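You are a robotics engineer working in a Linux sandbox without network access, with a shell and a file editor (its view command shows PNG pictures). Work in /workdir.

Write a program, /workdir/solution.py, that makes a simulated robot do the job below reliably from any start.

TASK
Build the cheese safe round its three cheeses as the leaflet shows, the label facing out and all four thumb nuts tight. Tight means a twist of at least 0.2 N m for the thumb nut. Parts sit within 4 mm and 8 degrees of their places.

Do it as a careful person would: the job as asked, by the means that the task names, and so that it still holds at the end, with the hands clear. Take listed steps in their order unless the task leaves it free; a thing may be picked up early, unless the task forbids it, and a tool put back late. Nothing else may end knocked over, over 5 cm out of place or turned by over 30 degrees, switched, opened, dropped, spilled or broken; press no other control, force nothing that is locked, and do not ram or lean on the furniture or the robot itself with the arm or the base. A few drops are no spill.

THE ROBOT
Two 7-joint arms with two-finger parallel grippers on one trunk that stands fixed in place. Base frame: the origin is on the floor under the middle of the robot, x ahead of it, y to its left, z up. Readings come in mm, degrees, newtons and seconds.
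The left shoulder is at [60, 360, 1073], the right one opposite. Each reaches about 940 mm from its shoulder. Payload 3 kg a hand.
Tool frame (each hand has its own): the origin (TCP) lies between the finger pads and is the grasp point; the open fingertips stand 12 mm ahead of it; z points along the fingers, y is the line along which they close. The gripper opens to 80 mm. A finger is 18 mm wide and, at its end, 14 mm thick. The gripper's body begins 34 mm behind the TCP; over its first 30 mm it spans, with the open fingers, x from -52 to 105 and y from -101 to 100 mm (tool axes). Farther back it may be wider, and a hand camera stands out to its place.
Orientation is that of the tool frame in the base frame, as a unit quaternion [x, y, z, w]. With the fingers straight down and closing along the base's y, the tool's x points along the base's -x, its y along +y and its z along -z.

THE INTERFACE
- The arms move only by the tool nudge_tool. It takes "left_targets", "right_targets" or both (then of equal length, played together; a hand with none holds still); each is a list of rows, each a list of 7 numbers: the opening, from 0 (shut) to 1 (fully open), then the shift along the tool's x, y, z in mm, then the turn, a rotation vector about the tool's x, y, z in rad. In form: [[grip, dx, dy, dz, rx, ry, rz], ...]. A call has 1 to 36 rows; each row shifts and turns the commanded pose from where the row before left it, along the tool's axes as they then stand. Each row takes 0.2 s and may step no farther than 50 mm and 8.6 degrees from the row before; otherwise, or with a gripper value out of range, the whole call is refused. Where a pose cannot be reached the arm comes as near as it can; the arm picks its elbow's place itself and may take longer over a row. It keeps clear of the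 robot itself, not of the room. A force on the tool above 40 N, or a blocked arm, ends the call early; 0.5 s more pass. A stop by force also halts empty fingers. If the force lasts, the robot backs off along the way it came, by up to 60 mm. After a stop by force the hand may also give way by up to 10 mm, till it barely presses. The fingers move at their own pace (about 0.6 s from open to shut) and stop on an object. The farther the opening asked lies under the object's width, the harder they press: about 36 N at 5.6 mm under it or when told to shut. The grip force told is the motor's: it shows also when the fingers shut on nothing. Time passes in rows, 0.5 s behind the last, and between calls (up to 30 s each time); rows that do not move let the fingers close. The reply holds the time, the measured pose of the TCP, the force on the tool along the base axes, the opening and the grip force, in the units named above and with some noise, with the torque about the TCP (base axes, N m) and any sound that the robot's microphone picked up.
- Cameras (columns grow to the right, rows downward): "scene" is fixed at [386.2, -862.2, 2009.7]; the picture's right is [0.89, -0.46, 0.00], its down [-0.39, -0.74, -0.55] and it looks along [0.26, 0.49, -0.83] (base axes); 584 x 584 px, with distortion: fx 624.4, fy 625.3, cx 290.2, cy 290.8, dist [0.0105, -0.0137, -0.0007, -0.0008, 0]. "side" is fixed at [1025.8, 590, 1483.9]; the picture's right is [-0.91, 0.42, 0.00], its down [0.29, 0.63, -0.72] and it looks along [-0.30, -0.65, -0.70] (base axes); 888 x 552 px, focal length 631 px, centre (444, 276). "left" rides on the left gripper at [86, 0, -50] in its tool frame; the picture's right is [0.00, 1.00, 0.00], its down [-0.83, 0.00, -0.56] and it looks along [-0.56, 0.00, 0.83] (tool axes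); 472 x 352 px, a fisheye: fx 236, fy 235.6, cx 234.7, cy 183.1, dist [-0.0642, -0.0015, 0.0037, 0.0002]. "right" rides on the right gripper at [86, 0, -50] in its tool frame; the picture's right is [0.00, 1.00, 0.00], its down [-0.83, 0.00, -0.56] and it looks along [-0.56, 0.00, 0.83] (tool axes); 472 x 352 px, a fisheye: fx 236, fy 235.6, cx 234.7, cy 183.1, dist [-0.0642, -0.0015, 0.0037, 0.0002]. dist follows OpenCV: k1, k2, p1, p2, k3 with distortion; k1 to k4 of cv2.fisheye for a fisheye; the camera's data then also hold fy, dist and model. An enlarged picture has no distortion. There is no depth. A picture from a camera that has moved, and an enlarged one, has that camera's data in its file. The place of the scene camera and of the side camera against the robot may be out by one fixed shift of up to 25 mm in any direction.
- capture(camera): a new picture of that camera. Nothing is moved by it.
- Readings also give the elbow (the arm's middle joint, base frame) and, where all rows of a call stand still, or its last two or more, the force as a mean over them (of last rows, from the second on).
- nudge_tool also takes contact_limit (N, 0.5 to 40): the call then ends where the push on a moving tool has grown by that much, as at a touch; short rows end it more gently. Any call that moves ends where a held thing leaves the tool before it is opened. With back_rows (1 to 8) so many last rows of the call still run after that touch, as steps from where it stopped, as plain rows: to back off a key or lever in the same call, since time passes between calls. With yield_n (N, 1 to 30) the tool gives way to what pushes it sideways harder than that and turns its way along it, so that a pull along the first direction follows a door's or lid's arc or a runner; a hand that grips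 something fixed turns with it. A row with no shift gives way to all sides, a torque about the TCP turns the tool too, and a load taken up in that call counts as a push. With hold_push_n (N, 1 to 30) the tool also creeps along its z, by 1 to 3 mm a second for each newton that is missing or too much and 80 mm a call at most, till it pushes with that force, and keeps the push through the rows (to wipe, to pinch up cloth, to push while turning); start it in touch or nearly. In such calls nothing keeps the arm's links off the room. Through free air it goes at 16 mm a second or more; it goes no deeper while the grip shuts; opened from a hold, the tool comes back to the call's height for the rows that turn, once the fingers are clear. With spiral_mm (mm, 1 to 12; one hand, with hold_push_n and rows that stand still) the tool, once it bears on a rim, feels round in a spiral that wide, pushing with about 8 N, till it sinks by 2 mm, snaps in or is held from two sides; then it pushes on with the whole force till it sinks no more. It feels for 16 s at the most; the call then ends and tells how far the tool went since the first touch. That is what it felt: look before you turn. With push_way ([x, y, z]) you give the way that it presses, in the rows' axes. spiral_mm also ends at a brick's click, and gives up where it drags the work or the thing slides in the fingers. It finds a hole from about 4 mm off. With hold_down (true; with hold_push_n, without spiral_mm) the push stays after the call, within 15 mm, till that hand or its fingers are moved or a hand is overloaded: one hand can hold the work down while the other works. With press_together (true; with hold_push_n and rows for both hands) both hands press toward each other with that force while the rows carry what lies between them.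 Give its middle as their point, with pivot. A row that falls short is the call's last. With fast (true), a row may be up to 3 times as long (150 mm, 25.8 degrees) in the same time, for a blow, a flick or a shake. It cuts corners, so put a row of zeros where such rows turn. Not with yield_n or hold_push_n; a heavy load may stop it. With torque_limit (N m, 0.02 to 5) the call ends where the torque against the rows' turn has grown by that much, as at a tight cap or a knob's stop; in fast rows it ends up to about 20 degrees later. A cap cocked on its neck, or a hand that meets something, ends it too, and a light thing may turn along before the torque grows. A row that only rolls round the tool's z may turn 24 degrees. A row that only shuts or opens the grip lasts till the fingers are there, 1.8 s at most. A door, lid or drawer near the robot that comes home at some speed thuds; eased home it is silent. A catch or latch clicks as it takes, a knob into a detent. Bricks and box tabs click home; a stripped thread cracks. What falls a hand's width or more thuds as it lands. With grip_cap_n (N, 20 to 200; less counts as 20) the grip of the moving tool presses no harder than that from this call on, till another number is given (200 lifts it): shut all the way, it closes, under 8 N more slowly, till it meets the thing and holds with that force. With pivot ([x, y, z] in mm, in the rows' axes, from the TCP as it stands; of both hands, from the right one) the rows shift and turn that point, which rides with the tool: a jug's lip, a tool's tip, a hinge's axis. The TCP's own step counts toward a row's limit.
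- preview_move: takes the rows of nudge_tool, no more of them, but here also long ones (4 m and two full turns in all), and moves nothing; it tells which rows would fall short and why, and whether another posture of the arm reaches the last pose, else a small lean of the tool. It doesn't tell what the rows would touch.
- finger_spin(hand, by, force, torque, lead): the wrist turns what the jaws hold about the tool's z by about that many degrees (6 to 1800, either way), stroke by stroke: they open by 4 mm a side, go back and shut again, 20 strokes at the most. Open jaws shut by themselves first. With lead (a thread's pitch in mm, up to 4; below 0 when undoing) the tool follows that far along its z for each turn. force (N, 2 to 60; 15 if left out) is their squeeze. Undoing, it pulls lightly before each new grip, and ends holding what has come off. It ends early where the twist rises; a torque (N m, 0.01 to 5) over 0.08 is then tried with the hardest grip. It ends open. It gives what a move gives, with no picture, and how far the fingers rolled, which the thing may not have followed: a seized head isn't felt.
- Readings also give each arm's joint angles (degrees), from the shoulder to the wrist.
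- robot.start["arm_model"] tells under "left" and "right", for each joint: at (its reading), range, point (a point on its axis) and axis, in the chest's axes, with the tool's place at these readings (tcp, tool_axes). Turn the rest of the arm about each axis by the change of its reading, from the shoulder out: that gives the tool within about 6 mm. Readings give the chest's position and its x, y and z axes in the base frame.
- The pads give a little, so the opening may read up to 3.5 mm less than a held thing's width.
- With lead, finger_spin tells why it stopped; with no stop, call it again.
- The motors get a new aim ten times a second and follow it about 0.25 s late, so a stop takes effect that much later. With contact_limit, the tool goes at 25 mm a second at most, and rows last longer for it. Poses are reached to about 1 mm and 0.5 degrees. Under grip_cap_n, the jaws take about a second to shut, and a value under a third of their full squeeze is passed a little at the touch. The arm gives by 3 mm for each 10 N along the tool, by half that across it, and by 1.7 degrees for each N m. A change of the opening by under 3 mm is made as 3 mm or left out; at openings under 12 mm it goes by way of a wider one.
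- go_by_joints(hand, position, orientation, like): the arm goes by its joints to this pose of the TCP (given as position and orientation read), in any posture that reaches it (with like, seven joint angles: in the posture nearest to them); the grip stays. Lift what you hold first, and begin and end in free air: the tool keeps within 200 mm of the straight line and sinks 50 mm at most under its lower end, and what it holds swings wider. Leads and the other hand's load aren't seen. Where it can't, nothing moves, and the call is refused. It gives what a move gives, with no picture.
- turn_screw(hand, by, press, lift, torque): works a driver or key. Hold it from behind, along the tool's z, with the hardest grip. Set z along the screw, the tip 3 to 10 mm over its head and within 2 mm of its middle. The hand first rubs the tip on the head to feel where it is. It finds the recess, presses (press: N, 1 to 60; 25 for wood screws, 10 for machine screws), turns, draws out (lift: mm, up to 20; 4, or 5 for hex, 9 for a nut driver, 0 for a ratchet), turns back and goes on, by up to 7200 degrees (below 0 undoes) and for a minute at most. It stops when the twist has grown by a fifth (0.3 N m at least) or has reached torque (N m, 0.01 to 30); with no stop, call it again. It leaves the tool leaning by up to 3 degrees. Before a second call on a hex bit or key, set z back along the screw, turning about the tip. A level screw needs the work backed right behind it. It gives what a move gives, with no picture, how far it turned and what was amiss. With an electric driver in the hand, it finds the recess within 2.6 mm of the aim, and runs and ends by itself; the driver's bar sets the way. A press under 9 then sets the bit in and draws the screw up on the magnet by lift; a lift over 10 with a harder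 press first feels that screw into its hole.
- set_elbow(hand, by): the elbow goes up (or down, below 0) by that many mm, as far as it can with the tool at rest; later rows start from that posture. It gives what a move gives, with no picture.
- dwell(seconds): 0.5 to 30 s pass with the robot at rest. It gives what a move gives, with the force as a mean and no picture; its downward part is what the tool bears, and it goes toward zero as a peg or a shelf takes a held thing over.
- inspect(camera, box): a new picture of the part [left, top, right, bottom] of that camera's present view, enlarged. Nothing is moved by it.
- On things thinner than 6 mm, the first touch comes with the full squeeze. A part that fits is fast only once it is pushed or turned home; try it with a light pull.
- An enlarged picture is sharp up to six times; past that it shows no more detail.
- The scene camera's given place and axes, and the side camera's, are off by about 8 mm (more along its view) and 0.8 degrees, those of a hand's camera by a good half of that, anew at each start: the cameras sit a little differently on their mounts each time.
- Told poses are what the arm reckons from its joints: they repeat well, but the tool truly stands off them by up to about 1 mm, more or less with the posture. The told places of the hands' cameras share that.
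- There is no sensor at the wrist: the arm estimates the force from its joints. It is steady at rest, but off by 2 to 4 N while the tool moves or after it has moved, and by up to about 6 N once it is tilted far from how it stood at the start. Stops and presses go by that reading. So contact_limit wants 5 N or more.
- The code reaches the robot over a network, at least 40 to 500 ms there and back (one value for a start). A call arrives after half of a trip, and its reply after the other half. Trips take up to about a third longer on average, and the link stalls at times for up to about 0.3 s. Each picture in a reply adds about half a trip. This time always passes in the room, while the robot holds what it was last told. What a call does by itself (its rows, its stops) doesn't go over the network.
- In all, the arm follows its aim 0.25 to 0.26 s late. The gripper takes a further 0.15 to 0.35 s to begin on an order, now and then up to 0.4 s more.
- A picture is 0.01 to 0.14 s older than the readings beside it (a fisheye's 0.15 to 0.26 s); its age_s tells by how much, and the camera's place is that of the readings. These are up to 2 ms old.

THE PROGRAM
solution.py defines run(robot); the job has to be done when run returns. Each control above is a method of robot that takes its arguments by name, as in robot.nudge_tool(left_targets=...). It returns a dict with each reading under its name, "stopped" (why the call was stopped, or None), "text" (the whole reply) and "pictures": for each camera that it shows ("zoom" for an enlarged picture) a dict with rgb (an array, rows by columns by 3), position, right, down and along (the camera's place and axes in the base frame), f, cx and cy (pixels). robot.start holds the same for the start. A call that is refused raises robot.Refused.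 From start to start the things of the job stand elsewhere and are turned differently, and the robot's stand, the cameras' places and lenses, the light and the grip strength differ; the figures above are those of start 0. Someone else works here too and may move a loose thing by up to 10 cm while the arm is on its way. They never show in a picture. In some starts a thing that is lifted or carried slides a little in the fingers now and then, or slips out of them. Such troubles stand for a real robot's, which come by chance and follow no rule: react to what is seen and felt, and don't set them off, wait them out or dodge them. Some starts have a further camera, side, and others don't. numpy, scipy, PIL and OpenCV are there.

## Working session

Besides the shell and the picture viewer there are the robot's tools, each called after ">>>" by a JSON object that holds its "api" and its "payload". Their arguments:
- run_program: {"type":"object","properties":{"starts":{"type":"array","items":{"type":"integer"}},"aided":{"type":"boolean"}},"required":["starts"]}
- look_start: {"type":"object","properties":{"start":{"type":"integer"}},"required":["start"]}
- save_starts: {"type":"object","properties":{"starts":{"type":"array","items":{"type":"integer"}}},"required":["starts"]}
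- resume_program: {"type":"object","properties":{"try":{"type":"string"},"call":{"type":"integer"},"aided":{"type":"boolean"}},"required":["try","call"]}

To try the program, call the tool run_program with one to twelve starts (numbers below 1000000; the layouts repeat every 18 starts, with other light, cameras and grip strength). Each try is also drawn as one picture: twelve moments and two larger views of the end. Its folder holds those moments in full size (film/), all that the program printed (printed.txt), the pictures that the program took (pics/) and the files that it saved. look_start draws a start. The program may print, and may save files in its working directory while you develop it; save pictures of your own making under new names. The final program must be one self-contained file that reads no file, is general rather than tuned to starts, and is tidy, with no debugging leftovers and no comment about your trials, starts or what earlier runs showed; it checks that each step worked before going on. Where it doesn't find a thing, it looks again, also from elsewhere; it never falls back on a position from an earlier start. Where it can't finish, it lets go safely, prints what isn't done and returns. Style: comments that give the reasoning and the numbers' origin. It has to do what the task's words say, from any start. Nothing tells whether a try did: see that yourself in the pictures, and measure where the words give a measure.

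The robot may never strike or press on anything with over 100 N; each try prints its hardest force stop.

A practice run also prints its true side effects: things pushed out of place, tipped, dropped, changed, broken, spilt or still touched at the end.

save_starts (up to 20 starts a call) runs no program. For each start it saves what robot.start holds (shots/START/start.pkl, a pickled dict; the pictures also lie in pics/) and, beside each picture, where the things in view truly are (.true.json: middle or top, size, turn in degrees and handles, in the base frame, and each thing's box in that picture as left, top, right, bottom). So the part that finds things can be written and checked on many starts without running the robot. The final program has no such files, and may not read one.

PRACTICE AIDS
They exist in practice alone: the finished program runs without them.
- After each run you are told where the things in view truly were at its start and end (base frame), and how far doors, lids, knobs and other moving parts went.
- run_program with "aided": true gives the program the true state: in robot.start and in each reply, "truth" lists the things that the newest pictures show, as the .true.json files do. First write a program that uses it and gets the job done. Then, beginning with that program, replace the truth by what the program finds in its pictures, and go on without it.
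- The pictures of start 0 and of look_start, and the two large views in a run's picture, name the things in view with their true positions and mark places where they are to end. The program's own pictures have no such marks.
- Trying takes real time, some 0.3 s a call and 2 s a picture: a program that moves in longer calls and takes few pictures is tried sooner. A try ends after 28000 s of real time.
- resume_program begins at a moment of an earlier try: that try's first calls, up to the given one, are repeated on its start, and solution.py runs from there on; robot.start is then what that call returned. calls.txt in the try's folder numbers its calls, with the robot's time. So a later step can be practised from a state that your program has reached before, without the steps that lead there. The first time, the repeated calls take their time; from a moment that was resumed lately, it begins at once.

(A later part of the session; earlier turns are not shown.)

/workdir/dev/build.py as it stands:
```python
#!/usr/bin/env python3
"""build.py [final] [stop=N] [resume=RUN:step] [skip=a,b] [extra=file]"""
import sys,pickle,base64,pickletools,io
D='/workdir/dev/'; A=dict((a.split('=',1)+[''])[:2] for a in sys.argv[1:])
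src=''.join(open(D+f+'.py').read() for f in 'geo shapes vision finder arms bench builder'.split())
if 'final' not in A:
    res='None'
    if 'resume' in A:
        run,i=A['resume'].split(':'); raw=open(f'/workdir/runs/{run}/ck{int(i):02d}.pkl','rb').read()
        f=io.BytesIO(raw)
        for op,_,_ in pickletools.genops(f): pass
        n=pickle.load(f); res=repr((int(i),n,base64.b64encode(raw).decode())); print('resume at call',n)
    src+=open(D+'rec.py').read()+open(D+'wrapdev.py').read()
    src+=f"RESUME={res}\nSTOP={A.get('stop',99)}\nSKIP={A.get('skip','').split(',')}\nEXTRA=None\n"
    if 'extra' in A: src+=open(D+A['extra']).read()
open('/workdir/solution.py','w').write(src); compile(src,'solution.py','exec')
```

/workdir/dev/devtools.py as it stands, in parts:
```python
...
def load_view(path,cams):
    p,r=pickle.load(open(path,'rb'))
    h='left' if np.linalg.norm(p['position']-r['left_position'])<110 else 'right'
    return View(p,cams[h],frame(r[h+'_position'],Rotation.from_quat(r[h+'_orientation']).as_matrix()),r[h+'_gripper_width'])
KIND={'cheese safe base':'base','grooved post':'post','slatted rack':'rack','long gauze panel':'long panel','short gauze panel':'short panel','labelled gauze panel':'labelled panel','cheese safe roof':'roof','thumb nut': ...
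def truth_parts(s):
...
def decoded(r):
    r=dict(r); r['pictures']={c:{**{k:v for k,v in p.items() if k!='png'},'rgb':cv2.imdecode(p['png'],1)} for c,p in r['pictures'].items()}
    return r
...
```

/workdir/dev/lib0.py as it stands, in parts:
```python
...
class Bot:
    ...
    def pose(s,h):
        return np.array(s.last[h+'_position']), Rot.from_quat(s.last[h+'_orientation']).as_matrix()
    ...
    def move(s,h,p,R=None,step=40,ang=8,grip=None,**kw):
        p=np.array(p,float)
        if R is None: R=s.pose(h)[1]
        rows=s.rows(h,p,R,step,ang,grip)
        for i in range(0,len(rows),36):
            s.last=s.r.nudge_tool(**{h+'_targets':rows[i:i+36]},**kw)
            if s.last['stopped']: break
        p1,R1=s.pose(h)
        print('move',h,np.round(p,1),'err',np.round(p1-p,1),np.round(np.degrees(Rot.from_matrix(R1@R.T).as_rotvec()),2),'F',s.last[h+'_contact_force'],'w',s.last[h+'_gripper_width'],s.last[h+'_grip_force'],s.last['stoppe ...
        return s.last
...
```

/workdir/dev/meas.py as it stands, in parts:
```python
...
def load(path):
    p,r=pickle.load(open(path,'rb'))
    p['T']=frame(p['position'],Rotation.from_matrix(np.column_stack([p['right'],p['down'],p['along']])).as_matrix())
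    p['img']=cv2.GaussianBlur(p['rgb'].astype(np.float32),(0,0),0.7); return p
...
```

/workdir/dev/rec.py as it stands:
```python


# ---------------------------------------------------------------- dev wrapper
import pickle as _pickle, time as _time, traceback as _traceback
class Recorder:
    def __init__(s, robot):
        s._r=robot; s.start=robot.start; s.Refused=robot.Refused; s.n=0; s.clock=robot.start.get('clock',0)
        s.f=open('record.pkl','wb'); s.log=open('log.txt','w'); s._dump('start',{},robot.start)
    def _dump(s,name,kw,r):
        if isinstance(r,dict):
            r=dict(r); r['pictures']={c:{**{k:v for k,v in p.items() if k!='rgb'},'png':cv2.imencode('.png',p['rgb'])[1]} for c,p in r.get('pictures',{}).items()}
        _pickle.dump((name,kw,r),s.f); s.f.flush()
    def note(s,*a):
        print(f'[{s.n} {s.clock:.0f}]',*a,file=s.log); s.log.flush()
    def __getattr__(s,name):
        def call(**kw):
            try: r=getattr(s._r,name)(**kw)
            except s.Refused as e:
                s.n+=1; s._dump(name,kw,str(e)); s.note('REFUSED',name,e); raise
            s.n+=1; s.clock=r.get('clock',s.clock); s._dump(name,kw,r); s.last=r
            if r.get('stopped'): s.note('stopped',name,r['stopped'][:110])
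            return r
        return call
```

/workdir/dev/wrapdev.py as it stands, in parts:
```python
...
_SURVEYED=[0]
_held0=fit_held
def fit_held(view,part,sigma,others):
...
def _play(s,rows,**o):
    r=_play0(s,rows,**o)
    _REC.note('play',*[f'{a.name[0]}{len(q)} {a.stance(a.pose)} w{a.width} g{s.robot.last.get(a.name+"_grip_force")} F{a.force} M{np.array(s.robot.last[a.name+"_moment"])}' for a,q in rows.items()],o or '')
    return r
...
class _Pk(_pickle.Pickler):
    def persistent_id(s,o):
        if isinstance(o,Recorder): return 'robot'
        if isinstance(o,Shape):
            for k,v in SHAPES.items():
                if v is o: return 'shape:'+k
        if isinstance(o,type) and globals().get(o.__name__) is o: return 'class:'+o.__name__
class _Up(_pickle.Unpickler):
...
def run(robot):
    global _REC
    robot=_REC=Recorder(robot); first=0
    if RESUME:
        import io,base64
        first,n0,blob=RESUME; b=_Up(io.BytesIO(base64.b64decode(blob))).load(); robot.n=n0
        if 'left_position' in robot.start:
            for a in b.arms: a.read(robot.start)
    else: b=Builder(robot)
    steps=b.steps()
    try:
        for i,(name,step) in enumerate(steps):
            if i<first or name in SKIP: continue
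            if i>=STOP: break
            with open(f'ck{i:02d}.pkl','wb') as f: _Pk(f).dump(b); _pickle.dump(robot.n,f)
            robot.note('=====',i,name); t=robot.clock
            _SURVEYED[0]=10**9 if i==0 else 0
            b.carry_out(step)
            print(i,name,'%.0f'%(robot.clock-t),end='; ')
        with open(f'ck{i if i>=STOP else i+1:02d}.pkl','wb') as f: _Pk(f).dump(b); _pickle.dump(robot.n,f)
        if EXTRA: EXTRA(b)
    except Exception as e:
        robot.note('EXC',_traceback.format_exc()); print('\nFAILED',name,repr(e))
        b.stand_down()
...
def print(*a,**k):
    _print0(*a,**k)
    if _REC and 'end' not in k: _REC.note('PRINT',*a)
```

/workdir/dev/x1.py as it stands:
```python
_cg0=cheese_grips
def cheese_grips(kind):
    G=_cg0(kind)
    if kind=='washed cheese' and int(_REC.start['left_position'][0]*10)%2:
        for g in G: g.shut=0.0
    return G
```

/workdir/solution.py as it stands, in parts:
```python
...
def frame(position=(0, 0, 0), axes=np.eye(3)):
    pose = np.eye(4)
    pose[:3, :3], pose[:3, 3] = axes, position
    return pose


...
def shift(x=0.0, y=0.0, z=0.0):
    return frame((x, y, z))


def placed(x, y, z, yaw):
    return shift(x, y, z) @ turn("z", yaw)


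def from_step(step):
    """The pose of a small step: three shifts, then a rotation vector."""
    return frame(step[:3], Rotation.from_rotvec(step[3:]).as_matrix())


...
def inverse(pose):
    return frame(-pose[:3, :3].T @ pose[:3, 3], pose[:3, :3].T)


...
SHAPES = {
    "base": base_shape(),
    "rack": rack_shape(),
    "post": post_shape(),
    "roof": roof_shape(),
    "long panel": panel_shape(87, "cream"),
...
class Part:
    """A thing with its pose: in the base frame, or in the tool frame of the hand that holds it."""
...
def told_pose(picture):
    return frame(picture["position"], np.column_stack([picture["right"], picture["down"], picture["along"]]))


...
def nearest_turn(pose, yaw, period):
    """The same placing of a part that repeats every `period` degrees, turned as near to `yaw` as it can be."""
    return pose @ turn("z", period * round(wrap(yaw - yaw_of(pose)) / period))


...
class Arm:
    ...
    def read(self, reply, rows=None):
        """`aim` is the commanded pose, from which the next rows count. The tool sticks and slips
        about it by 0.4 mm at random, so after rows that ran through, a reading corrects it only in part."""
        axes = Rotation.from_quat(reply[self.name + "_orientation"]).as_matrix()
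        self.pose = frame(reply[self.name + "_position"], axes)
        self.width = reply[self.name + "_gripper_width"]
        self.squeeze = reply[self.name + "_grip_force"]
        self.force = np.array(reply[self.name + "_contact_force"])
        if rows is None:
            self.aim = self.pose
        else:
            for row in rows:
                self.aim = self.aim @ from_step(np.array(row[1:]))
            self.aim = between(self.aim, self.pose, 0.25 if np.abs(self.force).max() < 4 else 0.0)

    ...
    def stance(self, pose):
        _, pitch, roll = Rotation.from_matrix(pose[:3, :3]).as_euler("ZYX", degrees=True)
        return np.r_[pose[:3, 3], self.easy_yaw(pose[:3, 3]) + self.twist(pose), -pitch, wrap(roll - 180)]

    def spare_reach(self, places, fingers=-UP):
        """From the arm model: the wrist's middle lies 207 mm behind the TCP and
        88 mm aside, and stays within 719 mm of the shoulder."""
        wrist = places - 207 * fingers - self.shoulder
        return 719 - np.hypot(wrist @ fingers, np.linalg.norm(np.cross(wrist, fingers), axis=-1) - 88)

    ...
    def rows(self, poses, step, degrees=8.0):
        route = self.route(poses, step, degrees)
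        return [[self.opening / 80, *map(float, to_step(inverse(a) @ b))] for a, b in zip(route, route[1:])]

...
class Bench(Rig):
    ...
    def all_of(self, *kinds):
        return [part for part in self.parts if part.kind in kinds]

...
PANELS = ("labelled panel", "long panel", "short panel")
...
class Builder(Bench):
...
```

```bash
cd /workdir && sed -i "s/if _REC and 'end' not in k: _REC.note/if _REC and 'end' not in k and 'file' not in k: _REC.note/" dev/wrapdev.py && cat > dev/fake.py <<'EOF'
#!/usr/bin/env python3
"""Kinematic smoke test of solution.py (dev build): blank pictures, fits pretend to succeed."""
import sys,os,pickle,copy,json,glob,time
import numpy as np
from scipy.spatial.transform import Rotation as R
S=int(sys.argv[1]); os.makedirs('/tmp/fake%d'%S,exist_ok=True); os.chdir('/tmp/fake%d'%S)
G={'__name__':'sol'}; 
import types; M=types.ModuleType('sol'); sys.modules['sol']=M; G=M.__dict__
exec(compile(open('/workdir/solution.py').read(),'solution.py','exec'),G)
exec(open('/workdir/dev/devtools.py').read(),G)
globals().update({k:v for k,v in G.items() if k not in('print','__name__')})
class Fake:
    class Refused(Exception): pass
    def __init__(s):
        s.start=pickle.load(open(f'/workdir/shots/{S}/start.pkl','rb')); s.t=0
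        s.P={h:frame(s.start[h+'_position'],R.from_quat(s.start[h+'_orientation']).as_matrix()) for h in('left','right')}
        s.mount={h:inverse(s.P[h])@told_pose(s.start['pictures'][h]) for h in s.P}
        s.w={h:80. for h in s.P}; s.g={h:0 for h in s.P}; s.n=0; s.pics=0
    def rep(s,**k):
        r=dict(clock=s.t,stopped=None,text='',pictures={})
        for h,P in s.P.items():
            r.update({h+'_position':list(P[:3,3]),h+'_orientation':list(R.from_matrix(P[:3,:3]).as_quat()),h+'_gripper_width':s.w[h],h+'_grip_force':s.g[h],h+'_contact_force':[0,0,0],h+'_moment':[0,0,0],h+'_joint angles':[0]*7})
        r.update(k); return r
    def nudge_tool(s,left_targets=None,right_targets=None,**o):
        for h,rows in(('left',left_targets),('right',right_targets)):
            if not rows: continue
            assert 1<=len(rows)<=36
            for r in rows:
                assert 0<=r[0]<=1 and np.linalg.norm(r[1:4])<=50 and np.degrees(np.linalg.norm(r[4:]))<=8.6,r
                s.P[h]=s.P[h]@from_step(np.array(r[1:]))
            w=80*rows[-1][0]; s.w[h]=w; s.g[h]=0
            if WIDTH[h] is not None:
                if w<WIDTH[h]: s.w[h]=WIDTH[h]; s.g[h]=30
                else: WIDTH[h]=None
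            a=getattr(B[0],h)
            if a.spare_reach(s.P[h][:3,3],s.P[h][:3,2])<0: print('  !! out of reach',h,a.stance(s.P[h]))
        s.t+=.2*len(left_targets or right_targets)+.8; s.n+=1
        return s.rep()
    def pic(s,h):
        p=dict(s.start['pictures'][h]); E=s.P[h]@s.mount[h]
        p.update(position=E[:3,3],right=E[:3,0],down=E[:3,1],along=E[:3,2]); s.t+=.5; s.pics+=1
        return p
    def capture(s,camera): return s.rep(pictures={camera:s.pic(camera)})
    def inspect(s,camera,box): return s.rep(pictures={'zoom':s.pic(camera)})
    def dwell(s,seconds): s.t+=seconds; return s.rep()
    def finger_spin(s,hand,by,**k):
        s.P[hand]=s.P[hand]@shift(z=k.get('lead',0)*by/360); s.t+=30; return s.rep()
WIDTH={'left':None,'right':None}; B=[None]
_c0=Bench.close_on
def close_on(s,arm,part,grip): WIDTH[arm.name]=grip.width; return _c0(s,arm,part,grip)
Bench.close_on=close_on
f0=G['fit']
def fit_(views,freedoms,*a,**k):
    b={p:p.pose for p in freedoms}
    if 'real' in sys.argv: f0(views,freedoms,*a,**k)
    for p in b: p.pose=b[p]
    return {p:1. for p in b}
G['fit']=fit_; G['fit_held']=lambda *a:1.
def survey(s):
    B[0]=s; s.parts=[p for p in truth_parts(S) if p.kind in SHAPES]
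    for p in s.parts:
        if p.kind in('base','roof','rack') : p.pose=nearest_turn(p.pose,-90,180)
        if 'cheese' in p.kind: goat=p; p.pose=placed(*p.place,-90)
    nuts=s.all_of('nut')
    while len(s.all_of('nut'))<4: s.parts.append(Part('nut',shift(0,40*len(s.all_of('nut'))-160)@nuts[0].pose))
    s.parts+=[Part('stand',p.pose@shift(z=-8)) for p in s.all_of(*PANELS)]
    for a in s.arms: a.camera.table_tone=np.array([0,0,5.])
Builder.survey=survey
r=Fake(); t=time.time(); G['run'](r); print('\nsim',r.t,'moves',r.n,'pics',r.pics,'cpu',time.time()-t)
print(''.join(l for l in open('log.txt').read().split('EXC')[1:]))
EOF
chmod +x dev/fake.py; cd dev && ./build.py extra=x1.py && for s in 0 1 2; do ./fake.py $s 2>&1 | tail -25; done
```

```text
0 look round 0; 1 clear the roof out of the way 18; 2 bring the base within reach 0; 3 rack 21; 4 slide the base to the work place 15; 5 goat cheese 19; 6 ashed cheese 22; 7 washed cheese 23; 8 post 1 31; 9 post 2 53; 10 post 3 47; 11 post 4 46; 12 long panel 50; 13 short panel 53; 14 short panel 50; 15 labelled panel 50; 16 roof 27; 17 nut 1 80; 18 nut 2 80; 19 nut 3 79; 20 nut 4 79; 
sim 845.2000000000002 moves 277 pics 118 cpu 4.876819849014282

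0 look round 0; 1 clear the roof out of the way 19; 2 bring the base within reach 0; 3 rack 22; 4 slide the base to the work place 16; 5 goat cheese 20; 6 ashed cheese 22; 7 washed cheese 22; 8 post 1 33; 9 post 2 50; 10 post 3 49; 11 post 4 49; 12 long panel 52; 13 short panel 52; 14 short panel 49; 15 labelled panel 49; 16 roof 26; 17 nut 1 80; 18 nut 2 80; 19 nut 3 79; 20 nut 4 79; 
sim 846.2000000000003 moves 277 pics 118 cpu 4.97855019569397

0 look round 0; 1 clear the roof out of the way 20; 2 bring the base within reach 0; 3 rack 21; 4 slide the base to the work place 15; 5 goat cheese 19; 6 ashed cheese 23; 7 washed cheese 24; 8 post 1 33; 9 post 2 47; 10 post 3 49; 11 post 4 50; 12 long panel 52; 13 short panel 52; 14 short panel 50; 15 labelled panel 49; 16 roof 26; 17 nut 1 80; 18 nut 2 81; 19 nut 3 79; 20 nut 4 79; 
sim 848.2000000000002 moves 277 pics 118 cpu 5.088051080703735
```

```bash
cd /workdir/dev && ./fake.py 3 real | tail -5 && ./build.py extra=x1.py stop=18 && nproc && free -g | head -2
```

```text
0 look round 0; 1 clear the roof out of the way 18; 2 bring the base within reach 13; 3 rack 24; 4 slide the base to the work place 14; 5 goat cheese 20; 6 ashed cheese 27; 7 washed cheese 23; 8 post 1 33; 9 post 2 36; 10 post 3 46; 11 post 4 48;   !! out of reach right [ 854. -400. 1038.  270.   -0.   -0.]
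12 long panel 52; 13 short panel 52; 14 short panel 50; 15 labelled panel 49; 16 roof 26; 17 nut 1 80; 18 nut 2 79; 19 nut 3 79; 20 nut 4 79; 
sim 851.9000000000003 moves 275 pics 117 cpu 9.972705125808716

2
               total        used        free      shared  buff/cache   available
Mem:               3           0           2           0           0           3
```

>>> {"api": "run_program", "payload": {"starts": [0,1,2,3,5,11]}}

```text
start 0: the program ran to its end; ended at 695 s after 565 calls; force stops 1, the hardest at 40 N; side effects: safe side is still touched; picture: runs/012_start0/film.png
truly, at the start (base frame, mm): cheese safe base middle [801.0, -130.0, 823.0], turned -88.0 degrees; grooved post middle [770.0, 196.0, 805.0], turned -58.0 degrees; grooved post middle [627.0, 131.0, 805.0], turned 57.0 degrees; grooved post middle [747.0, 125.0, 805.0], turned -6.0 degrees; grooved post middle [639.0, 236.0, 805.0], turned -154.0 degrees; slatted rack middle [616.0, -448.0, 754.0], turned -92.0 degrees; goat cheese middle [641.0, -193.0, 763.0], turned -89.0 degrees; ashed cheese middle [642.0, -268.0, 772.0], turned -89.0 degrees; washed cheese middle [639.0, -118.0, 766.0], turned -89.0 degrees; long gauze panel middle [864.0, 286.0, 810.0], turned 9.0 degrees; short gauze panel middle [872.0, 235.0, 810.0], turned 9.0 degrees; short gauze panel middle [880.0, 184.0, 810.0], turned 9.0 degrees; labelled gauze panel middle [888.0, 127.0, 810.0], turned 9.0 degrees; cheese safe roof middle [832.0, -442.0, 757.0], turned -101.0 degrees; thumb nut middle [620.0, -21.0, 749.0], turned -112.0 degrees; thumb nut middle [599.0, 32.0, 749.0], turned -76.0 degrees
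truly, at the end (base frame, mm): cheese safe base middle [674.0, -449.0, 823.0], turned -88.0 degrees; grooved post middle [742.0, -351.0, 819.0], turned -178.0 degrees; grooved post middle [748.0, -541.0, 819.0], turned 92.0 degrees; grooved post middle [608.0, -546.0, 819.0], turned 3.0 degrees; grooved post middle [601.0, -357.0, 819.0], turned -89.0 degrees; slatted rack middle [674.0, -450.0, 768.0], turned -88.0 degrees; goat cheese middle [674.0, -396.0, 780.0], turned -88.0 degrees; ashed cheese middle [676.0, -447.0, 789.0], turned -88.0 degrees; washed cheese middle [677.0, -502.0, 783.0], turned -88.0 degrees; long gauze panel middle [744.0, -446.0, 822.0], turned -88.0 degrees; short gauze panel middle [679.0, -544.0, 822.0], turned -178.0 degrees; short gauze panel middle [673.0, -354.0, 822.0], turned -178.0 degrees; labelled gauze panel middle [888.0, 127.0, 810.0], turned 9.0 degrees; cheese safe roof middle [680.0, -690.0, 757.0], turned -180.0 degrees; thumb nut middle [620.0, -21.0, 749.0], turned -112.0 degrees; thumb nut middle [599.0, 32.0, 749.0], turned -76.0 degrees
0 look round 16; 1 clear the roof out of the way 28; 2 bring the base within reach 0; 3 rack 18; 4 slide the base to the work place 16; 5 goat cheese 18; 6 ashed cheese 19; 7 washed cheese 18; Starting the step again: the post doesn't go in.
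8 post 1 98; 9 post 2 46; Starting the step again: the post doesn't go in.
Starting the step again: the post doesn't go in.
10 post 3 157; 11 post 4 42; 12 long panel 46; 13 short panel 49; Starting the step again: the right arm ended 13 mm and 4 degrees off its aim.
Starting the step again: stopped in row 4 (right hand): the force on the tool passed its limit at 40 N (the readings are from after the stop); the commanded pose is now the measured one.
Starting the step again: the right arm ended 12 mm and 4 degrees off its aim.
Starting the step again: the right arm ended 12 mm and 3 degrees off its aim.
Starting the step again: the short panel sticks on its way down.
Starting the step again: the short panel sticks on its way down.

FAILED short panel Failure('it went wrong six times')

start 1: the program ran to its end; ended at 470 s after 351 calls; force stops 0; side effects: safe side is still touched; picture: runs/012_start1/film.png
truly, at the start (base frame, mm): cheese safe base middle [798.0, -55.0, 823.0], turned -90.0 degrees; grooved post middle [616.0, 107.0, 805.0], turned -80.0 degrees; grooved post middle [681.0, 173.0, 805.0], turned 122.0 degrees; grooved post middle [631.0, 244.0, 805.0], turned -39.0 degrees; grooved post middle [694.0, 360.0, 805.0], turned 169.0 degrees; slatted rack middle [645.0, -477.0, 754.0], turned -111.0 degrees; goat cheese middle [621.0, -172.0, 763.0], turned -88.0 degrees; ashed cheese middle [624.0, -247.0, 772.0], turned -88.0 degrees; washed cheese middle [618.0, -97.0, 766.0], turned -88.0 degrees; long gauze panel middle [863.0, 317.0, 810.0], turned -20.0 degrees; short gauze panel middle [845.0, 268.0, 810.0], turned -20.0 degrees; short gauze panel middle [828.0, 219.0, 810.0], turned -20.0 degrees; labelled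 gauze panel middle [808.0, 164.0, 810.0], turned -20.0 degrees; cheese safe roof middle [851.0, -362.0, 757.0], turned -77.0 degrees; thumb nut middle [596.0, -27.0, 749.0], turned -92.0 degrees; thumb nut middle [590.0, 47.0, 749.0], turned -59.0 degrees
truly, at the end (base frame, mm): cheese safe base middle [684.0, -423.0, 823.0], turned -84.0 degrees; grooved post middle [765.0, -510.0, 819.0], turned 97.0 degrees; grooved post middle [625.0, -525.0, 819.0], turned 5.0 degrees; grooved post middle [604.0, -337.0, 819.0], turned -84.0 degrees; grooved post middle [744.0, -321.0, 819.0], turned -174.0 degrees; slatted rack middle [683.0, -424.0, 768.0], turned -84.0 degrees; goat cheese middle [679.0, -371.0, 780.0], turned -84.0 degrees; ashed cheese middle [686.0, -421.0, 789.0], turned -84.0 degrees; washed cheese middle [688.0, -476.0, 783.0], turned -86.0 degrees; long gauze panel middle [744.0, -426.0, 822.0], turned -89.0 degrees; short gauze panel middle [845.0, 268.0, 810.0], turned -20.0 degrees; short gauze panel middle [676.0, -572.0, 977.0], turned -179.0 degrees; labelled gauze panel middle [808.0, 164.0, 810.0], turned -20.0 degrees; cheese safe roof middle [680.0, -690.0, 757.0], turned -180.0 degrees; thumb nut middle [596.0, -27.0, 749.0], turned -92.0 degrees; thumb nut middle [590.0, 47.0, 749.0], turned -59.0 degrees
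0 look round 17; 1 clear the roof out of the way 30; 2 bring the base within reach 0; 3 rack 20; 4 slide the base to the work place 16; 5 goat cheese 19; 6 ashed cheese 20; 7 washed cheese 19; 8 post 1 43; 9 post 2 54; 10 post 3 50; 11 post 4 55; Starting the step again: the long panel sticks on its way down.
12 long panel 80; Starting the step again: the base isn't where it was.
Starting the step again: the base isn't where it was.
Starting the step again: the base isn't where it was.
Starting the step again: the base isn't where it was.
Starting the step again: the base isn't where it was.
Starting the step again: the base isn't where it was.

FAILED short panel Failure('it went wrong six times')

start 2: the program ran to its end; ended at 172 s after 125 calls; force stops 0; side effects: safe post is still touched; picture: runs/012_start2/film.png
truly, at the start (base frame, mm): cheese safe base middle [817.0, -90.0, 823.0], turned -93.0 degrees; grooved post middle [682.0, 125.0, 805.0], turned -95.0 degrees; grooved post middle [719.0, 208.0, 805.0], turned 103.0 degrees; grooved post middle [605.0, 259.0, 805.0], turned 19.0 degrees; grooved post middle [773.0, 374.0, 805.0], turned 141.0 degrees; slatted rack middle [644.0, -400.0, 754.0], turned -90.0 degrees; goat cheese middle [621.0, -164.0, 763.0], turned -96.0 degrees; ashed cheese middle [613.0, -239.0, 772.0], turned -96.0 degrees; washed cheese middle [629.0, -90.0, 766.0], turned -96.0 degrees; long gauze panel middle [881.0, 273.0, 810.0], turned -25.0 degrees; short gauze panel middle [859.0, 226.0, 810.0], turned -25.0 degrees; short gauze panel middle [838.0, 178.0, 810.0], turned -25.0 degrees; labelled gauze panel middle [814.0, 126.0, 810.0], turned -25.0 degrees; cheese safe roof middle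 [839.0, -368.0, 757.0], turned -74.0 degrees; thumb nut middle [612.0, -1.0, 749.0], turned -82.0 degrees; thumb nut middle [594.0, 101.0, 749.0], turned -92.0 degrees
truly, at the end (base frame, mm): cheese safe base middle [682.0, -430.0, 823.0], turned -94.0 degrees; grooved post middle [684.0, 122.0, 974.0], turned -97.0 degrees; grooved post middle [719.0, 208.0, 805.0], turned 103.0 degrees; grooved post middle [605.0, 259.0, 805.0], turned 19.0 degrees; grooved post middle [773.0, 374.0, 805.0], turned 141.0 degrees; slatted rack middle [681.0, -431.0, 768.0], turned -94.0 degrees; goat cheese middle [687.0, -379.0, 780.0], turned -95.0 degrees; ashed cheese middle [684.0, -429.0, 789.0], turned -80.0 degrees; washed cheese middle [679.0, -484.0, 783.0], turned -95.0 degrees; long gauze panel middle [881.0, 273.0, 810.0], turned -25.0 degrees; short gauze panel middle [859.0, 226.0, 810.0], turned -25.0 degrees; short gauze panel middle [838.0, 178.0, 810.0], turned -25.0 degrees; labelled gauze panel middle [814.0, 126.0, 810.0], turned -25.0 degrees; cheese safe roof middle [681.0, -689.0, 757.0], turned -180.0 degrees; thumb nut middle [612.0, -1.0, 749.0], turned -82.0 degrees; thumb nut middle [594.0, 101.0, 749.0], turned -92.0 degrees
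0 look round 19; 1 clear the roof out of the way 31; 2 bring the base within reach 0; 3 rack 20; 4 slide the base to the work place 16; 5 goat cheese 20; 6 ashed cheese 24; 7 washed cheese 20; Starting the step again: the right arm ended 657 mm and 180 degrees off its aim.
Starting the step again: the right arm ended 657 mm and 179 degrees off its aim.
Starting the step again: the right arm ended 655 mm and 179 degrees off its aim.
Starting the step again: the right arm ended 655 mm and 178 degrees off its aim.
Starting the step again: the right arm ended 655 mm and 178 degrees off its aim.
Starting the step again: the right arm ended 655 mm and 178 degrees off its aim.

FAILED post 1 Failure('it went wrong six times')

start 3: the program ran to its end; ended at 580 s after 359 calls; force stops 0; side effects: none; picture: runs/012_start3/film.png
truly, at the start (base frame, mm): cheese safe base middle [839.0, -75.0, 823.0], turned -70.0 degrees; grooved post middle [593.0, 106.0, 805.0], turned -66.0 degrees; grooved post middle [704.0, 159.0, 805.0], turned 63.0 degrees; grooved post middle [590.0, 171.0, 805.0], turned -11.0 degrees; grooved post middle [675.0, 240.0, 805.0], turned 156.0 degrees; slatted rack middle [659.0, -440.0, 754.0], turned -94.0 degrees; goat cheese middle [619.0, -204.0, 763.0], turned -96.0 degrees; ashed cheese middle [611.0, -279.0, 772.0], turned -96.0 degrees; washed cheese middle [626.0, -130.0, 766.0], turned -96.0 degrees; long gauze panel middle [833.0, 321.0, 810.0], turned 4.0 degrees; short gauze panel middle [837.0, 269.0, 810.0], turned 4.0 degrees; short gauze panel middle [841.0, 217.0, 810.0], turned 4.0 degrees; labelled gauze panel middle [845.0, 160.0, 810.0], turned 4.0 degrees; cheese safe roof middle [851.0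, -442.0, 757.0], turned -104.0 degrees; thumb nut middle [604.0, 0.0, 749.0], turned -58.0 degrees; thumb nut middle [593.0, -51.0, 749.0], turned -67.0 degrees
truly, at the end (base frame, mm): cheese safe base middle [672.0, -456.0, 823.0], turned -92.0 degrees; grooved post middle [745.0, -363.0, 819.0], turned 178.0 degrees; grooved post middle [599.0, -550.0, 819.0], turned -2.0 degrees; grooved post middle [739.0, -554.0, 819.0], turned 89.0 degrees; grooved post middle [604.0, -359.0, 819.0], turned -91.0 degrees; slatted rack middle [670.0, -457.0, 768.0], turned -92.0 degrees; goat cheese middle [673.0, -405.0, 780.0], turned -92.0 degrees; ashed cheese middle [672.0, -457.0, 789.0], turned -77.0 degrees; washed cheese middle [669.0, -510.0, 783.0], turned -92.0 degrees; long gauze panel middle [742.0, -458.0, 822.0], turned -92.0 degrees; short gauze panel middle [669.0, -552.0, 822.0], turned 178.0 degrees; short gauze panel middle [675.0, -360.0, 822.0], turned 178.0 degrees; labelled gauze panel middle [845.0, 161.0, 810.0], turned 5.0 degrees; cheese safe roof middle [681.0, -690.0, 757.0], turned -180.0 degrees; thumb nut middle [604.0, 0.0, 749.0], turned -58.0 degrees; thumb nut middle [593.0, -51.0, 749.0], turned -67.0 degrees
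0 look round 18; 1 clear the roof out of the way 32; 2 bring the base within reach 17; 3 rack 24; 4 slide the base to the work place 17; 5 goat cheese 21; 6 ashed cheese 20; 7 washed cheese 21; 8 post 1 41; 9 post 2 39; 10 post 3 49; 11 post 4 50; 12 long panel 55; 13 short panel 54; Starting the step again: the short panel sticks on its way down.
Starting the step again: the short panel sticks on its way down.
Starting the step again: the short panel doesn't sit right.

FAILED short panel Failure("the short panel can't be taken from its stand")

start 5: the program ran to its end; ended at 596 s after 414 calls; force stops 1, the hardest at 40 N; side effects: safe side is still touched; picture: runs/012_start5/film.png
truly, at the start (base frame, mm): cheese safe base middle [812.0, -137.0, 823.0], turned -98.0 degrees; grooved post middle [653.0, 123.0, 805.0], turned -115.0 degrees; grooved post middle [687.0, 187.0, 805.0], turned 81.0 degrees; grooved post middle [738.0, 275.0, 805.0], turned 11.0 degrees; grooved post middle [741.0, 352.0, 805.0], turned -152.0 degrees; slatted rack middle [648.0, -477.0, 754.0], turned -103.0 degrees; goat cheese middle [631.0, -170.0, 763.0], turned -95.0 degrees; ashed cheese middle [624.0, -245.0, 772.0], turned -95.0 degrees; washed cheese middle [638.0, -95.0, 766.0], turned -95.0 degrees; long gauze panel middle [850.0, 229.0, 810.0], turned 25.0 degrees; short gauze panel middle [872.0, 182.0, 810.0], turned 25.0 degrees; short gauze panel middle [894.0, 135.0, 810.0], turned 25.0 degrees; labelled gauze panel middle [918.0, 82.0, 810.0], turned 25.0 degrees; cheese safe roof middle [845.0, -411.0, 757.0], turned -85.0 degrees; thumb nut middle [622.0, -15.0, 749.0], turned -64.0 degrees; thumb nut middle [735.0, 132.0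, 749.0], turned -107.0 degrees
truly, at the end (base frame, mm): cheese safe base middle [677.0, -436.0, 823.0], turned -94.0 degrees; grooved post middle [741.0, -537.0, 819.0], turned 87.0 degrees; grooved post middle [613.0, -337.0, 819.0], turned -94.0 degrees; grooved post middle [754.0, -346.0, 819.0], turned 176.0 degrees; grooved post middle [600.0, -527.0, 819.0], turned -2.0 degrees; slatted rack middle [676.0, -437.0, 768.0], turned -94.0 degrees; goat cheese middle [682.0, -385.0, 780.0], turned -94.0 degrees; ashed cheese middle [678.0, -436.0, 789.0], turned -80.0 degrees; washed cheese middle [674.0, -489.0, 783.0], turned -94.0 degrees; long gauze panel middle [748.0, -440.0, 822.0], turned -94.0 degrees; short gauze panel middle [671.0, -532.0, 823.0], turned 175.0 degrees; short gauze panel middle [894.0, 135.0, 810.0], turned 25.0 degrees; labelled gauze panel middle [918.0, 82.0, 810.0], turned 25.0 degrees; cheese safe roof middle [681.0, -690.0, 757.0], turned 180.0 degrees; thumb nut middle [622.0, -15.0, 749.0], turned -64.0 degrees; thumb nut middle [735.0, 132.0, 749.0], turned -107.0 degrees
0 look round 17; 1 clear the roof out of the way 30; 2 bring the base within reach 0; 3 rack 19; 4 slide the base to the work place 14; 5 goat cheese 18; 6 ashed cheese 21; 7 washed cheese 19; Starting the step again: stopped in row 3 (right hand): the force on the tool passed its limit at 40 N (the readings are from after the stop); the commanded pose is now the measured one.
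8 post 1 60; 9 post 2 51; 10 post 3 52; 11 post 4 50; 12 long panel 56; Starting the step again: the short panel sticks on its way down.
Starting the step again: the short panel sticks on its way down.
Starting the step again: the short panel sticks on its way down.
Starting the step again: the short panel sticks on its way down.
Starting the step again: the short panel sticks on its way down.
Starting the step again: the short panel sticks on its way down.

FAILED short panel Failure('it went wrong six times')

start 11: the program ran to its end; ended at 1195 s after 614 calls; force stops 0; side effects: safe nut is still touched; picture: runs/012_start11/film.png
truly, at the start (base frame, mm): cheese safe base middle [844.0, -112.0, 823.0], turned -99.0 degrees; grooved post middle [623.0, 128.0, 805.0], turned -59.0 degrees; grooved post middle [616.0, 184.0, 805.0], turned 120.0 degrees; grooved post middle [668.0, 234.0, 805.0], turned 31.0 degrees; grooved post middle [700.0, 347.0, 805.0], turned -164.0 degrees; slatted rack middle [649.0, -458.0, 754.0], turned -89.0 degrees; goat cheese middle [621.0, -176.0, 763.0], turned -95.0 degrees; ashed cheese middle [615.0, -251.0, 772.0], turned -95.0 degrees; washed cheese middle [627.0, -102.0, 766.0], turned -95.0 degrees; long gauze panel middle [871.0, 248.0, 810.0], turned -37.0 degrees; short gauze panel middle [840.0, 207.0, 810.0], turned -37.0 degrees; short gauze panel middle [809.0, 165.0, 810.0], turned -37.0 degrees; labelled gauze panel middle [774.0, 120.0, 810.0], turned -37.0 degrees; cheese safe roof middle [843.0, -446.0, 757.0], turned -96.0 degrees; thumb nut middle [588.0, -7.0, 749.0], turned -91.0 degrees; thumb nut middle [620.0, 47.0, 749.0], turned -69.0 degrees
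truly, at the end (base frame, mm): cheese safe base middle [676.0, -444.0, 823.0], turned -96.0 degrees; grooved post middle [737.0, -546.0, 819.0], turned 84.0 degrees; grooved post middle [756.0, -357.0, 819.0], turned 174.0 degrees; grooved post middle [616.0, -342.0, 819.0], turned -96.0 degrees; grooved post middle [597.0, -531.0, 819.0], turned -6.0 degrees; slatted rack middle [676.0, -445.0, 768.0], turned -96.0 degrees; goat cheese middle [683.0, -394.0, 780.0], turned -95.0 degrees; ashed cheese middle [678.0, -444.0, 789.0], turned -81.0 degrees; washed cheese middle [673.0, -497.0, 783.0], turned -96.0 degrees; long gauze panel middle [747.0, -452.0, 822.0], turned -96.0 degrees; short gauze panel middle [686.0, -350.0, 822.0], turned 174.0 degrees; short gauze panel middle [669.0, -539.0, 822.0], turned 174.0 degrees; labelled gauze panel middle [612.0, -438.0, 822.0], turned 84.0 degrees; cheese safe roof middle [678.0, -444.0, 901.0], turned -96.0 degrees; thumb nut middle [738.0, -550.0, 936.0], turned 59.0 degrees; thumb nut middle [620.0, 47.0, 749.0], turned -69.0 degrees
0 look round 15; 1 clear the roof out of the way 28; 2 bring the base within reach 0; 3 rack 22; 4 slide the base to the work place 14; 5 goat cheese 18; 6 ashed cheese 20; 7 washed cheese 18; 8 post 1 34; 9 post 2 35; 10 post 3 58; 11 post 4 45; 12 long panel 44; 13 short panel 54; 14 short panel 45; 15 labelled panel 47; 16 roof 22; Starting the step again: the nut doesn't sit right.
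Starting the step again: the nut doesn't sit right.
Starting the step again: the nut can't be made out from close by.
Starting the step again: the nut doesn't sit right.
Starting the step again: the nut doesn't sit in the fingers as it did.
Starting the step again: the nut doesn't sit in the fingers as it did.

FAILED nut 1 Failure('it went wrong six times')
```

```bash
cd /workdir; grep -n "=====" runs/012_start11/log.txt | tail -3; awk '/===== 16/,0' runs/012_start11/log.txt | cut -c1-900 | head -70
```

```text
361:[338 447] ===== 15 labelled panel
392:[369 495] ===== 16 roof
410:[386 517] ===== 17 nut 1
[369 495] ===== 16 roof
[370 498] play r13 [ 678.4  -443.    995.5   265.06   -0.      0.  ] w79.9 g0.0 F[-0.9 -0.4  0. ] M[ 0.24 -0.16  0.05] 
[371 498]   fit base  sup 0.88 d [-0.19 -0.38 -0.41  0.09 -0.07 -0.04] at [ 677.87 -442.84  739.8   -95.12    0.11]
[372 501] play r12 [ 679.9  -690.3   837.    179.89   -0.11    0.23] w28.8 g0.0 F[-1.4  0.1  0.8] M[ 0.09 -0.17  0.21] 
[373 501]   fit roof  sup 0.93 d [ 0.7   0.5  -0.84  0.   -0.03 -0.12] at [ 679.29 -690.67  739.41  179.78    0.03]
[374 502] play r2 [ 679.8  -690.    791.    179.89   -0.23    0.11] w28.8 g0.1 F[-0.5  0.2  0.5] M[ 0.01 -0.05  0.1 ] 
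[375 504] play r6 [ 679.7  -689.8   766.3   179.89   -0.23    0.11] w28.8 g0.0 F[-1.2  0.7  1.4] M[-0.12 -0.16  0.2 ] {'contact_limit': 7.0}
[376 505] play r1 [ 679.6  -689.8   766.4   179.89    0.23    0.11] w16.1 g43.9 F[-0.9  1.3  2. ] M[-0.27  0.27  0.02] 
[377 506] play r1 [ 679.7  -690.    780.9   179.89    0.34   -0.11] w16.1 g43.5 F[-0.2 -0.8 -2.3] M[-0.01 -0.09  0.04] 
[378 510] play r17 [ 678.   -442.6   947.6   264.49    0.07    0.25] w16.1 g43.7 F[-0.1  0.6 -2.8] M[ 0.    0.02 -0.01] 
[379 510]   hold roof sup 0.92 d(tool) [-0.54  0.05 -1.06 -0.12 -0.16  0.21] at [-0.41  0.11 25.93 -0.12 -0.36  0.21]
[380 512] play r2 [ 678.2  -442.8   936.9   265.06    0.23    0.25] w16.1 g43.8 F[-0.5  0.6 -2.1] M[-0.06  0.01  0.1 ] 
[381 513] play r4 [ 677.6  -443.4   923.4   265.06    0.23    0.25] w16.1 g43.8 F[-0.6  0.  -2.3] M[0.04 0.04 0.06] {'contact_limit': 7.0}
[382 513]   hold roof sup 0.93 d(tool) [-0.02 -0.07  0.02  0.07  0.02 -0.17] at [-0.43  0.01 25.96 -0.06 -0.35  0.04]
[383 514] play r4 [ 677.6  -442.8   910.1   265.06    0.23    0.25] w16.1 g44.2 F[-0.6 -0.6 -1. ] M[-0.1   0.26  0.07] {'contact_limit': 7.0}
[384 516] play r1 [ 677.7  -442.9   910.2   265.06    0.23    0.25] w29.0 g0.1 F[ 0.1 -0.2  1.5] M[0.08 0.08 0.15] 
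[385 517] play r3 [ 676.9  -442.6   980.2   265.06    0.23    0.25] w29.0 g0.0 F[0.2 0.1 1.5] M[0.06 0.1  0.01] 
[386 517]   fit roof  sup 0.92 d [ 0.22  1.22 -0.46 -0.37 -0.12 -0.01] at [ 678.86 -442.96  883.34  -95.14    0.39]
[386 517] ===== 17 nut 1
[387 520] play r12 [686.9  -18.   798.1  254.79   0.16   0.02] w38.1 g0.1 F[-1.3  0.4  0.1] M[ 0.14 -0.1  -0.07] 
[388 520]   fit nut  sup 1.00 d [ 0.93  0.9  -0.07  0.    0.   -0.  ] at [687.66 -17.02 739.9    0.     0.  ]
[389 521] play r1 [687.9  -16.8  774.9  254.79   0.16   0.02] w38.1 g0.0 F[-0.2 -0.4  0.9] M[0.17 0.   0.06] 
[390 523] play r6 [687.9  -17.1  753.5  254.79   0.16   0.02] w38.1 g0.0 F[-0.7 -0.3  2.1] M[ 0.19 -0.12  0.17] {'contact_limit': 7.0}
[391 524] play r1 [688.1  -17.2  753.5  255.3    0.25  -0.05] w23.8 g44.1 F[0.1 0.4 1.9] M[ 0.12 -0.09  0.14] 
[392 525] play r1 [687.3  -17.1  768.5  255.3    0.25  -0.05] w23.8 g43.7 F[-1.2  0.5  0.8] M[ 0.22 -0.14  0.16] 
[393 530] play r18 [ 738.2  -544.1   936.8   269.68    0.24    0.08] w23.8 g43.9 F[-0.8  0.4 -0.2] M[ 0.07 -0.05  0.04] 
[394 530]   hold nut sup 0.97 d(tool) [-1.6  -0.    0.51  0.   -3.36 -0.  ] at [-2.52 -0.   14.08  0.   -3.61 -0.  ]
[395 531] play r2 [ 738.4  -545.3   937.3   269.66    3.48    0.42] w23.8 g44.1 F[-1.5  0.1  0.9] M[ 0.   -0.14 -0.07] 
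[396 531]   hold nut sup 0.97 d(tool) [-0.18  0.03  0.11 -0.01 -0.09  0.  ] at [-2.72  0.03 14.18 -0.   -3.7   0.  ]
[397 531]   fit rod tip  sup 0.99 d [ 2.77  0.3  -0.01 -0.    0.   -0.  ] at [ 738.92 -546.26  906.02  -95.12    0.  ]
[398 532] play r2 [ 738.1  -547.9   923.3   269.69    3.73   -0.31] w23.8 g43.5 F[-1.3 -0.1  0.3] M[ 0.1  -0.14  0.07] 
[399 533] stopped nudge_tool stopped in row 3 (right hand): the force on the tool changed by as much as was asked; the commanded pose now l
[399 533] play r3 [ 739.4  -548.3   920.    269.69    3.73   -0.31] w23.8 g44.3 F[-0.3  0.2  0.5] M[-0.01 -0.04  0.14] {'contact_limit': 5.0}
[399 533] touch 5.681904965399059 [ 0.38 -0.25 -0.34]
[400 556] stopped finger_spin the grip shut on nothing
[400 556] SPIN the grip shut on nothing [ 738.4  -545.4   916.9   229.64    2.8     2.24] {'stopped': 'the grip shut on nothing', 'clock': 556.5, 'right_position': [738.4, -545.4, 916.9], 'right_orientation': [-0.42, 0.907, -0.028, -0.014], 'right_contact_force': [0.4, 0.7, 1.7], 'right_mean force': [0.72, 1.51, 1.69], 'right_moment': [0.08, 0.09, 0.07], 'right_gripper_width': 5.1, 'right_grip_force': 22.7, 'right_joint angles': [-18.1, 36.1, 4.3, 89.7, -7.5, 53.8, -60.0], 'right_elbow': [301.9, -433.0, 1280.0], 'heard': 'thud', 'fingers rolled': 220.0, 'strokes': 2} clock: 556.5
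left_position: [479.8, 419.5, 1059.6]
left_orientation: [-0.002, 1.0, -0.002, -0.002]
left_contact_force: [1.6, -1.1, 0.4]
left_mean force: [1.5, -1.13, 0.22]
left_moment: [0.09, 0.26, -0.1]
left_gripper_width: 19.4
left_grip_force: 0.0
left_joint angles: [-136.5, 30.9, 132.3, 141.0, -24.8, 63.4, 12.1]
left_elbow: [19.0, 482.8, 1373.1]
right_position: [738.4, -545.4, 916.9]
right_orie
[401 619] SPIN None [ 739.9  -542.8   917.5    75.98   -3.8    -0.96] {'stopped': None, 'clock': 619.0, 'right_position': [739.9, -542.8, 917.5], 'right_orientation': [0.787, 0.615, -0.021, 0.027], 'right_contact_force': [0.5, 0.1, 0.8], 'right_mean force': [0.64, 0.17, 0.79], 'right_moment': [0.12, 0.08, 0.14], 'right_gripper_width': 11.9, 'right_grip_force': 0.1, 'right_joint angles': [3.8, 38.2, -22.3, 89.5, 12.1, 53.9, 83.0], 'right_elbow': [317.1, -373.9, 1273.9], 'fingers rolled': 514.0, 'strokes': 8} clock: 619.0
left_position: [479.7, 419.6, 1059.6]
left_orientation: [-0.002, 1.0, -0.002, -0.002]
left_contact_force: [0.4, -0.7, 0.0]
left_mean force: [0.37, -0.73, -0.21]
left_moment: [0.02, 0.27, -0.04]
left_gripper_width: 19.4
left_grip_force: 0.0
left_joint angles: [-136.3, 31.0, 132.1, 141.0, -25.0, 63.5, 12.2]
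left_elbow: [19.0, 484.0, 1372.1]
right_position: [739.9, -542.8, 917.5]
right_o
[402 688] SPIN None [ 738.1  -544.1   916.1   132.1    -3.2     1.84] {'stopped': None, 'clock': 687.5, 'right_position': [738.1, -544.1, 916.1], 'right_orientation': [0.406, 0.913, -0.026, 0.019], 'right_contact_force': [-0.6, 0.2, 1.3], 'right_mean force': [-0.5, 0.28, 1.42], 'right_moment': [0.06, -0.12, -0.12], 'right_gripper_width': 12.1, 'right_grip_force': 0.0, 'right_joint angles': [2.0, 37.3, -20.0, 90.8, 11.0, 52.5, 27.2], 'right_elbow': [314.0, -380.1, 1278.0], 'fingers rolled': 464.0, 'strokes': 7} clock: 687.5
left_position: [479.9, 419.4, 1059.7]
left_orientation: [-0.002, 1.0, -0.002, -0.002]
left_contact_force: [0.1, -1.4, -2.4]
left_mean force: [-0.14, -1.36, -1.73]
left_moment: [0.04, 0.16, -0.05]
left_gripper_width: 19.4
left_grip_force: 0.0
left_joint angles: [-136.0, 31.1, 131.8, 140.9, -25.2, 63.6, 12.4]
left_elbow: [19.0, 484.9, 1372.0]
right_position: [738.1, -544.1, 916.1]
```

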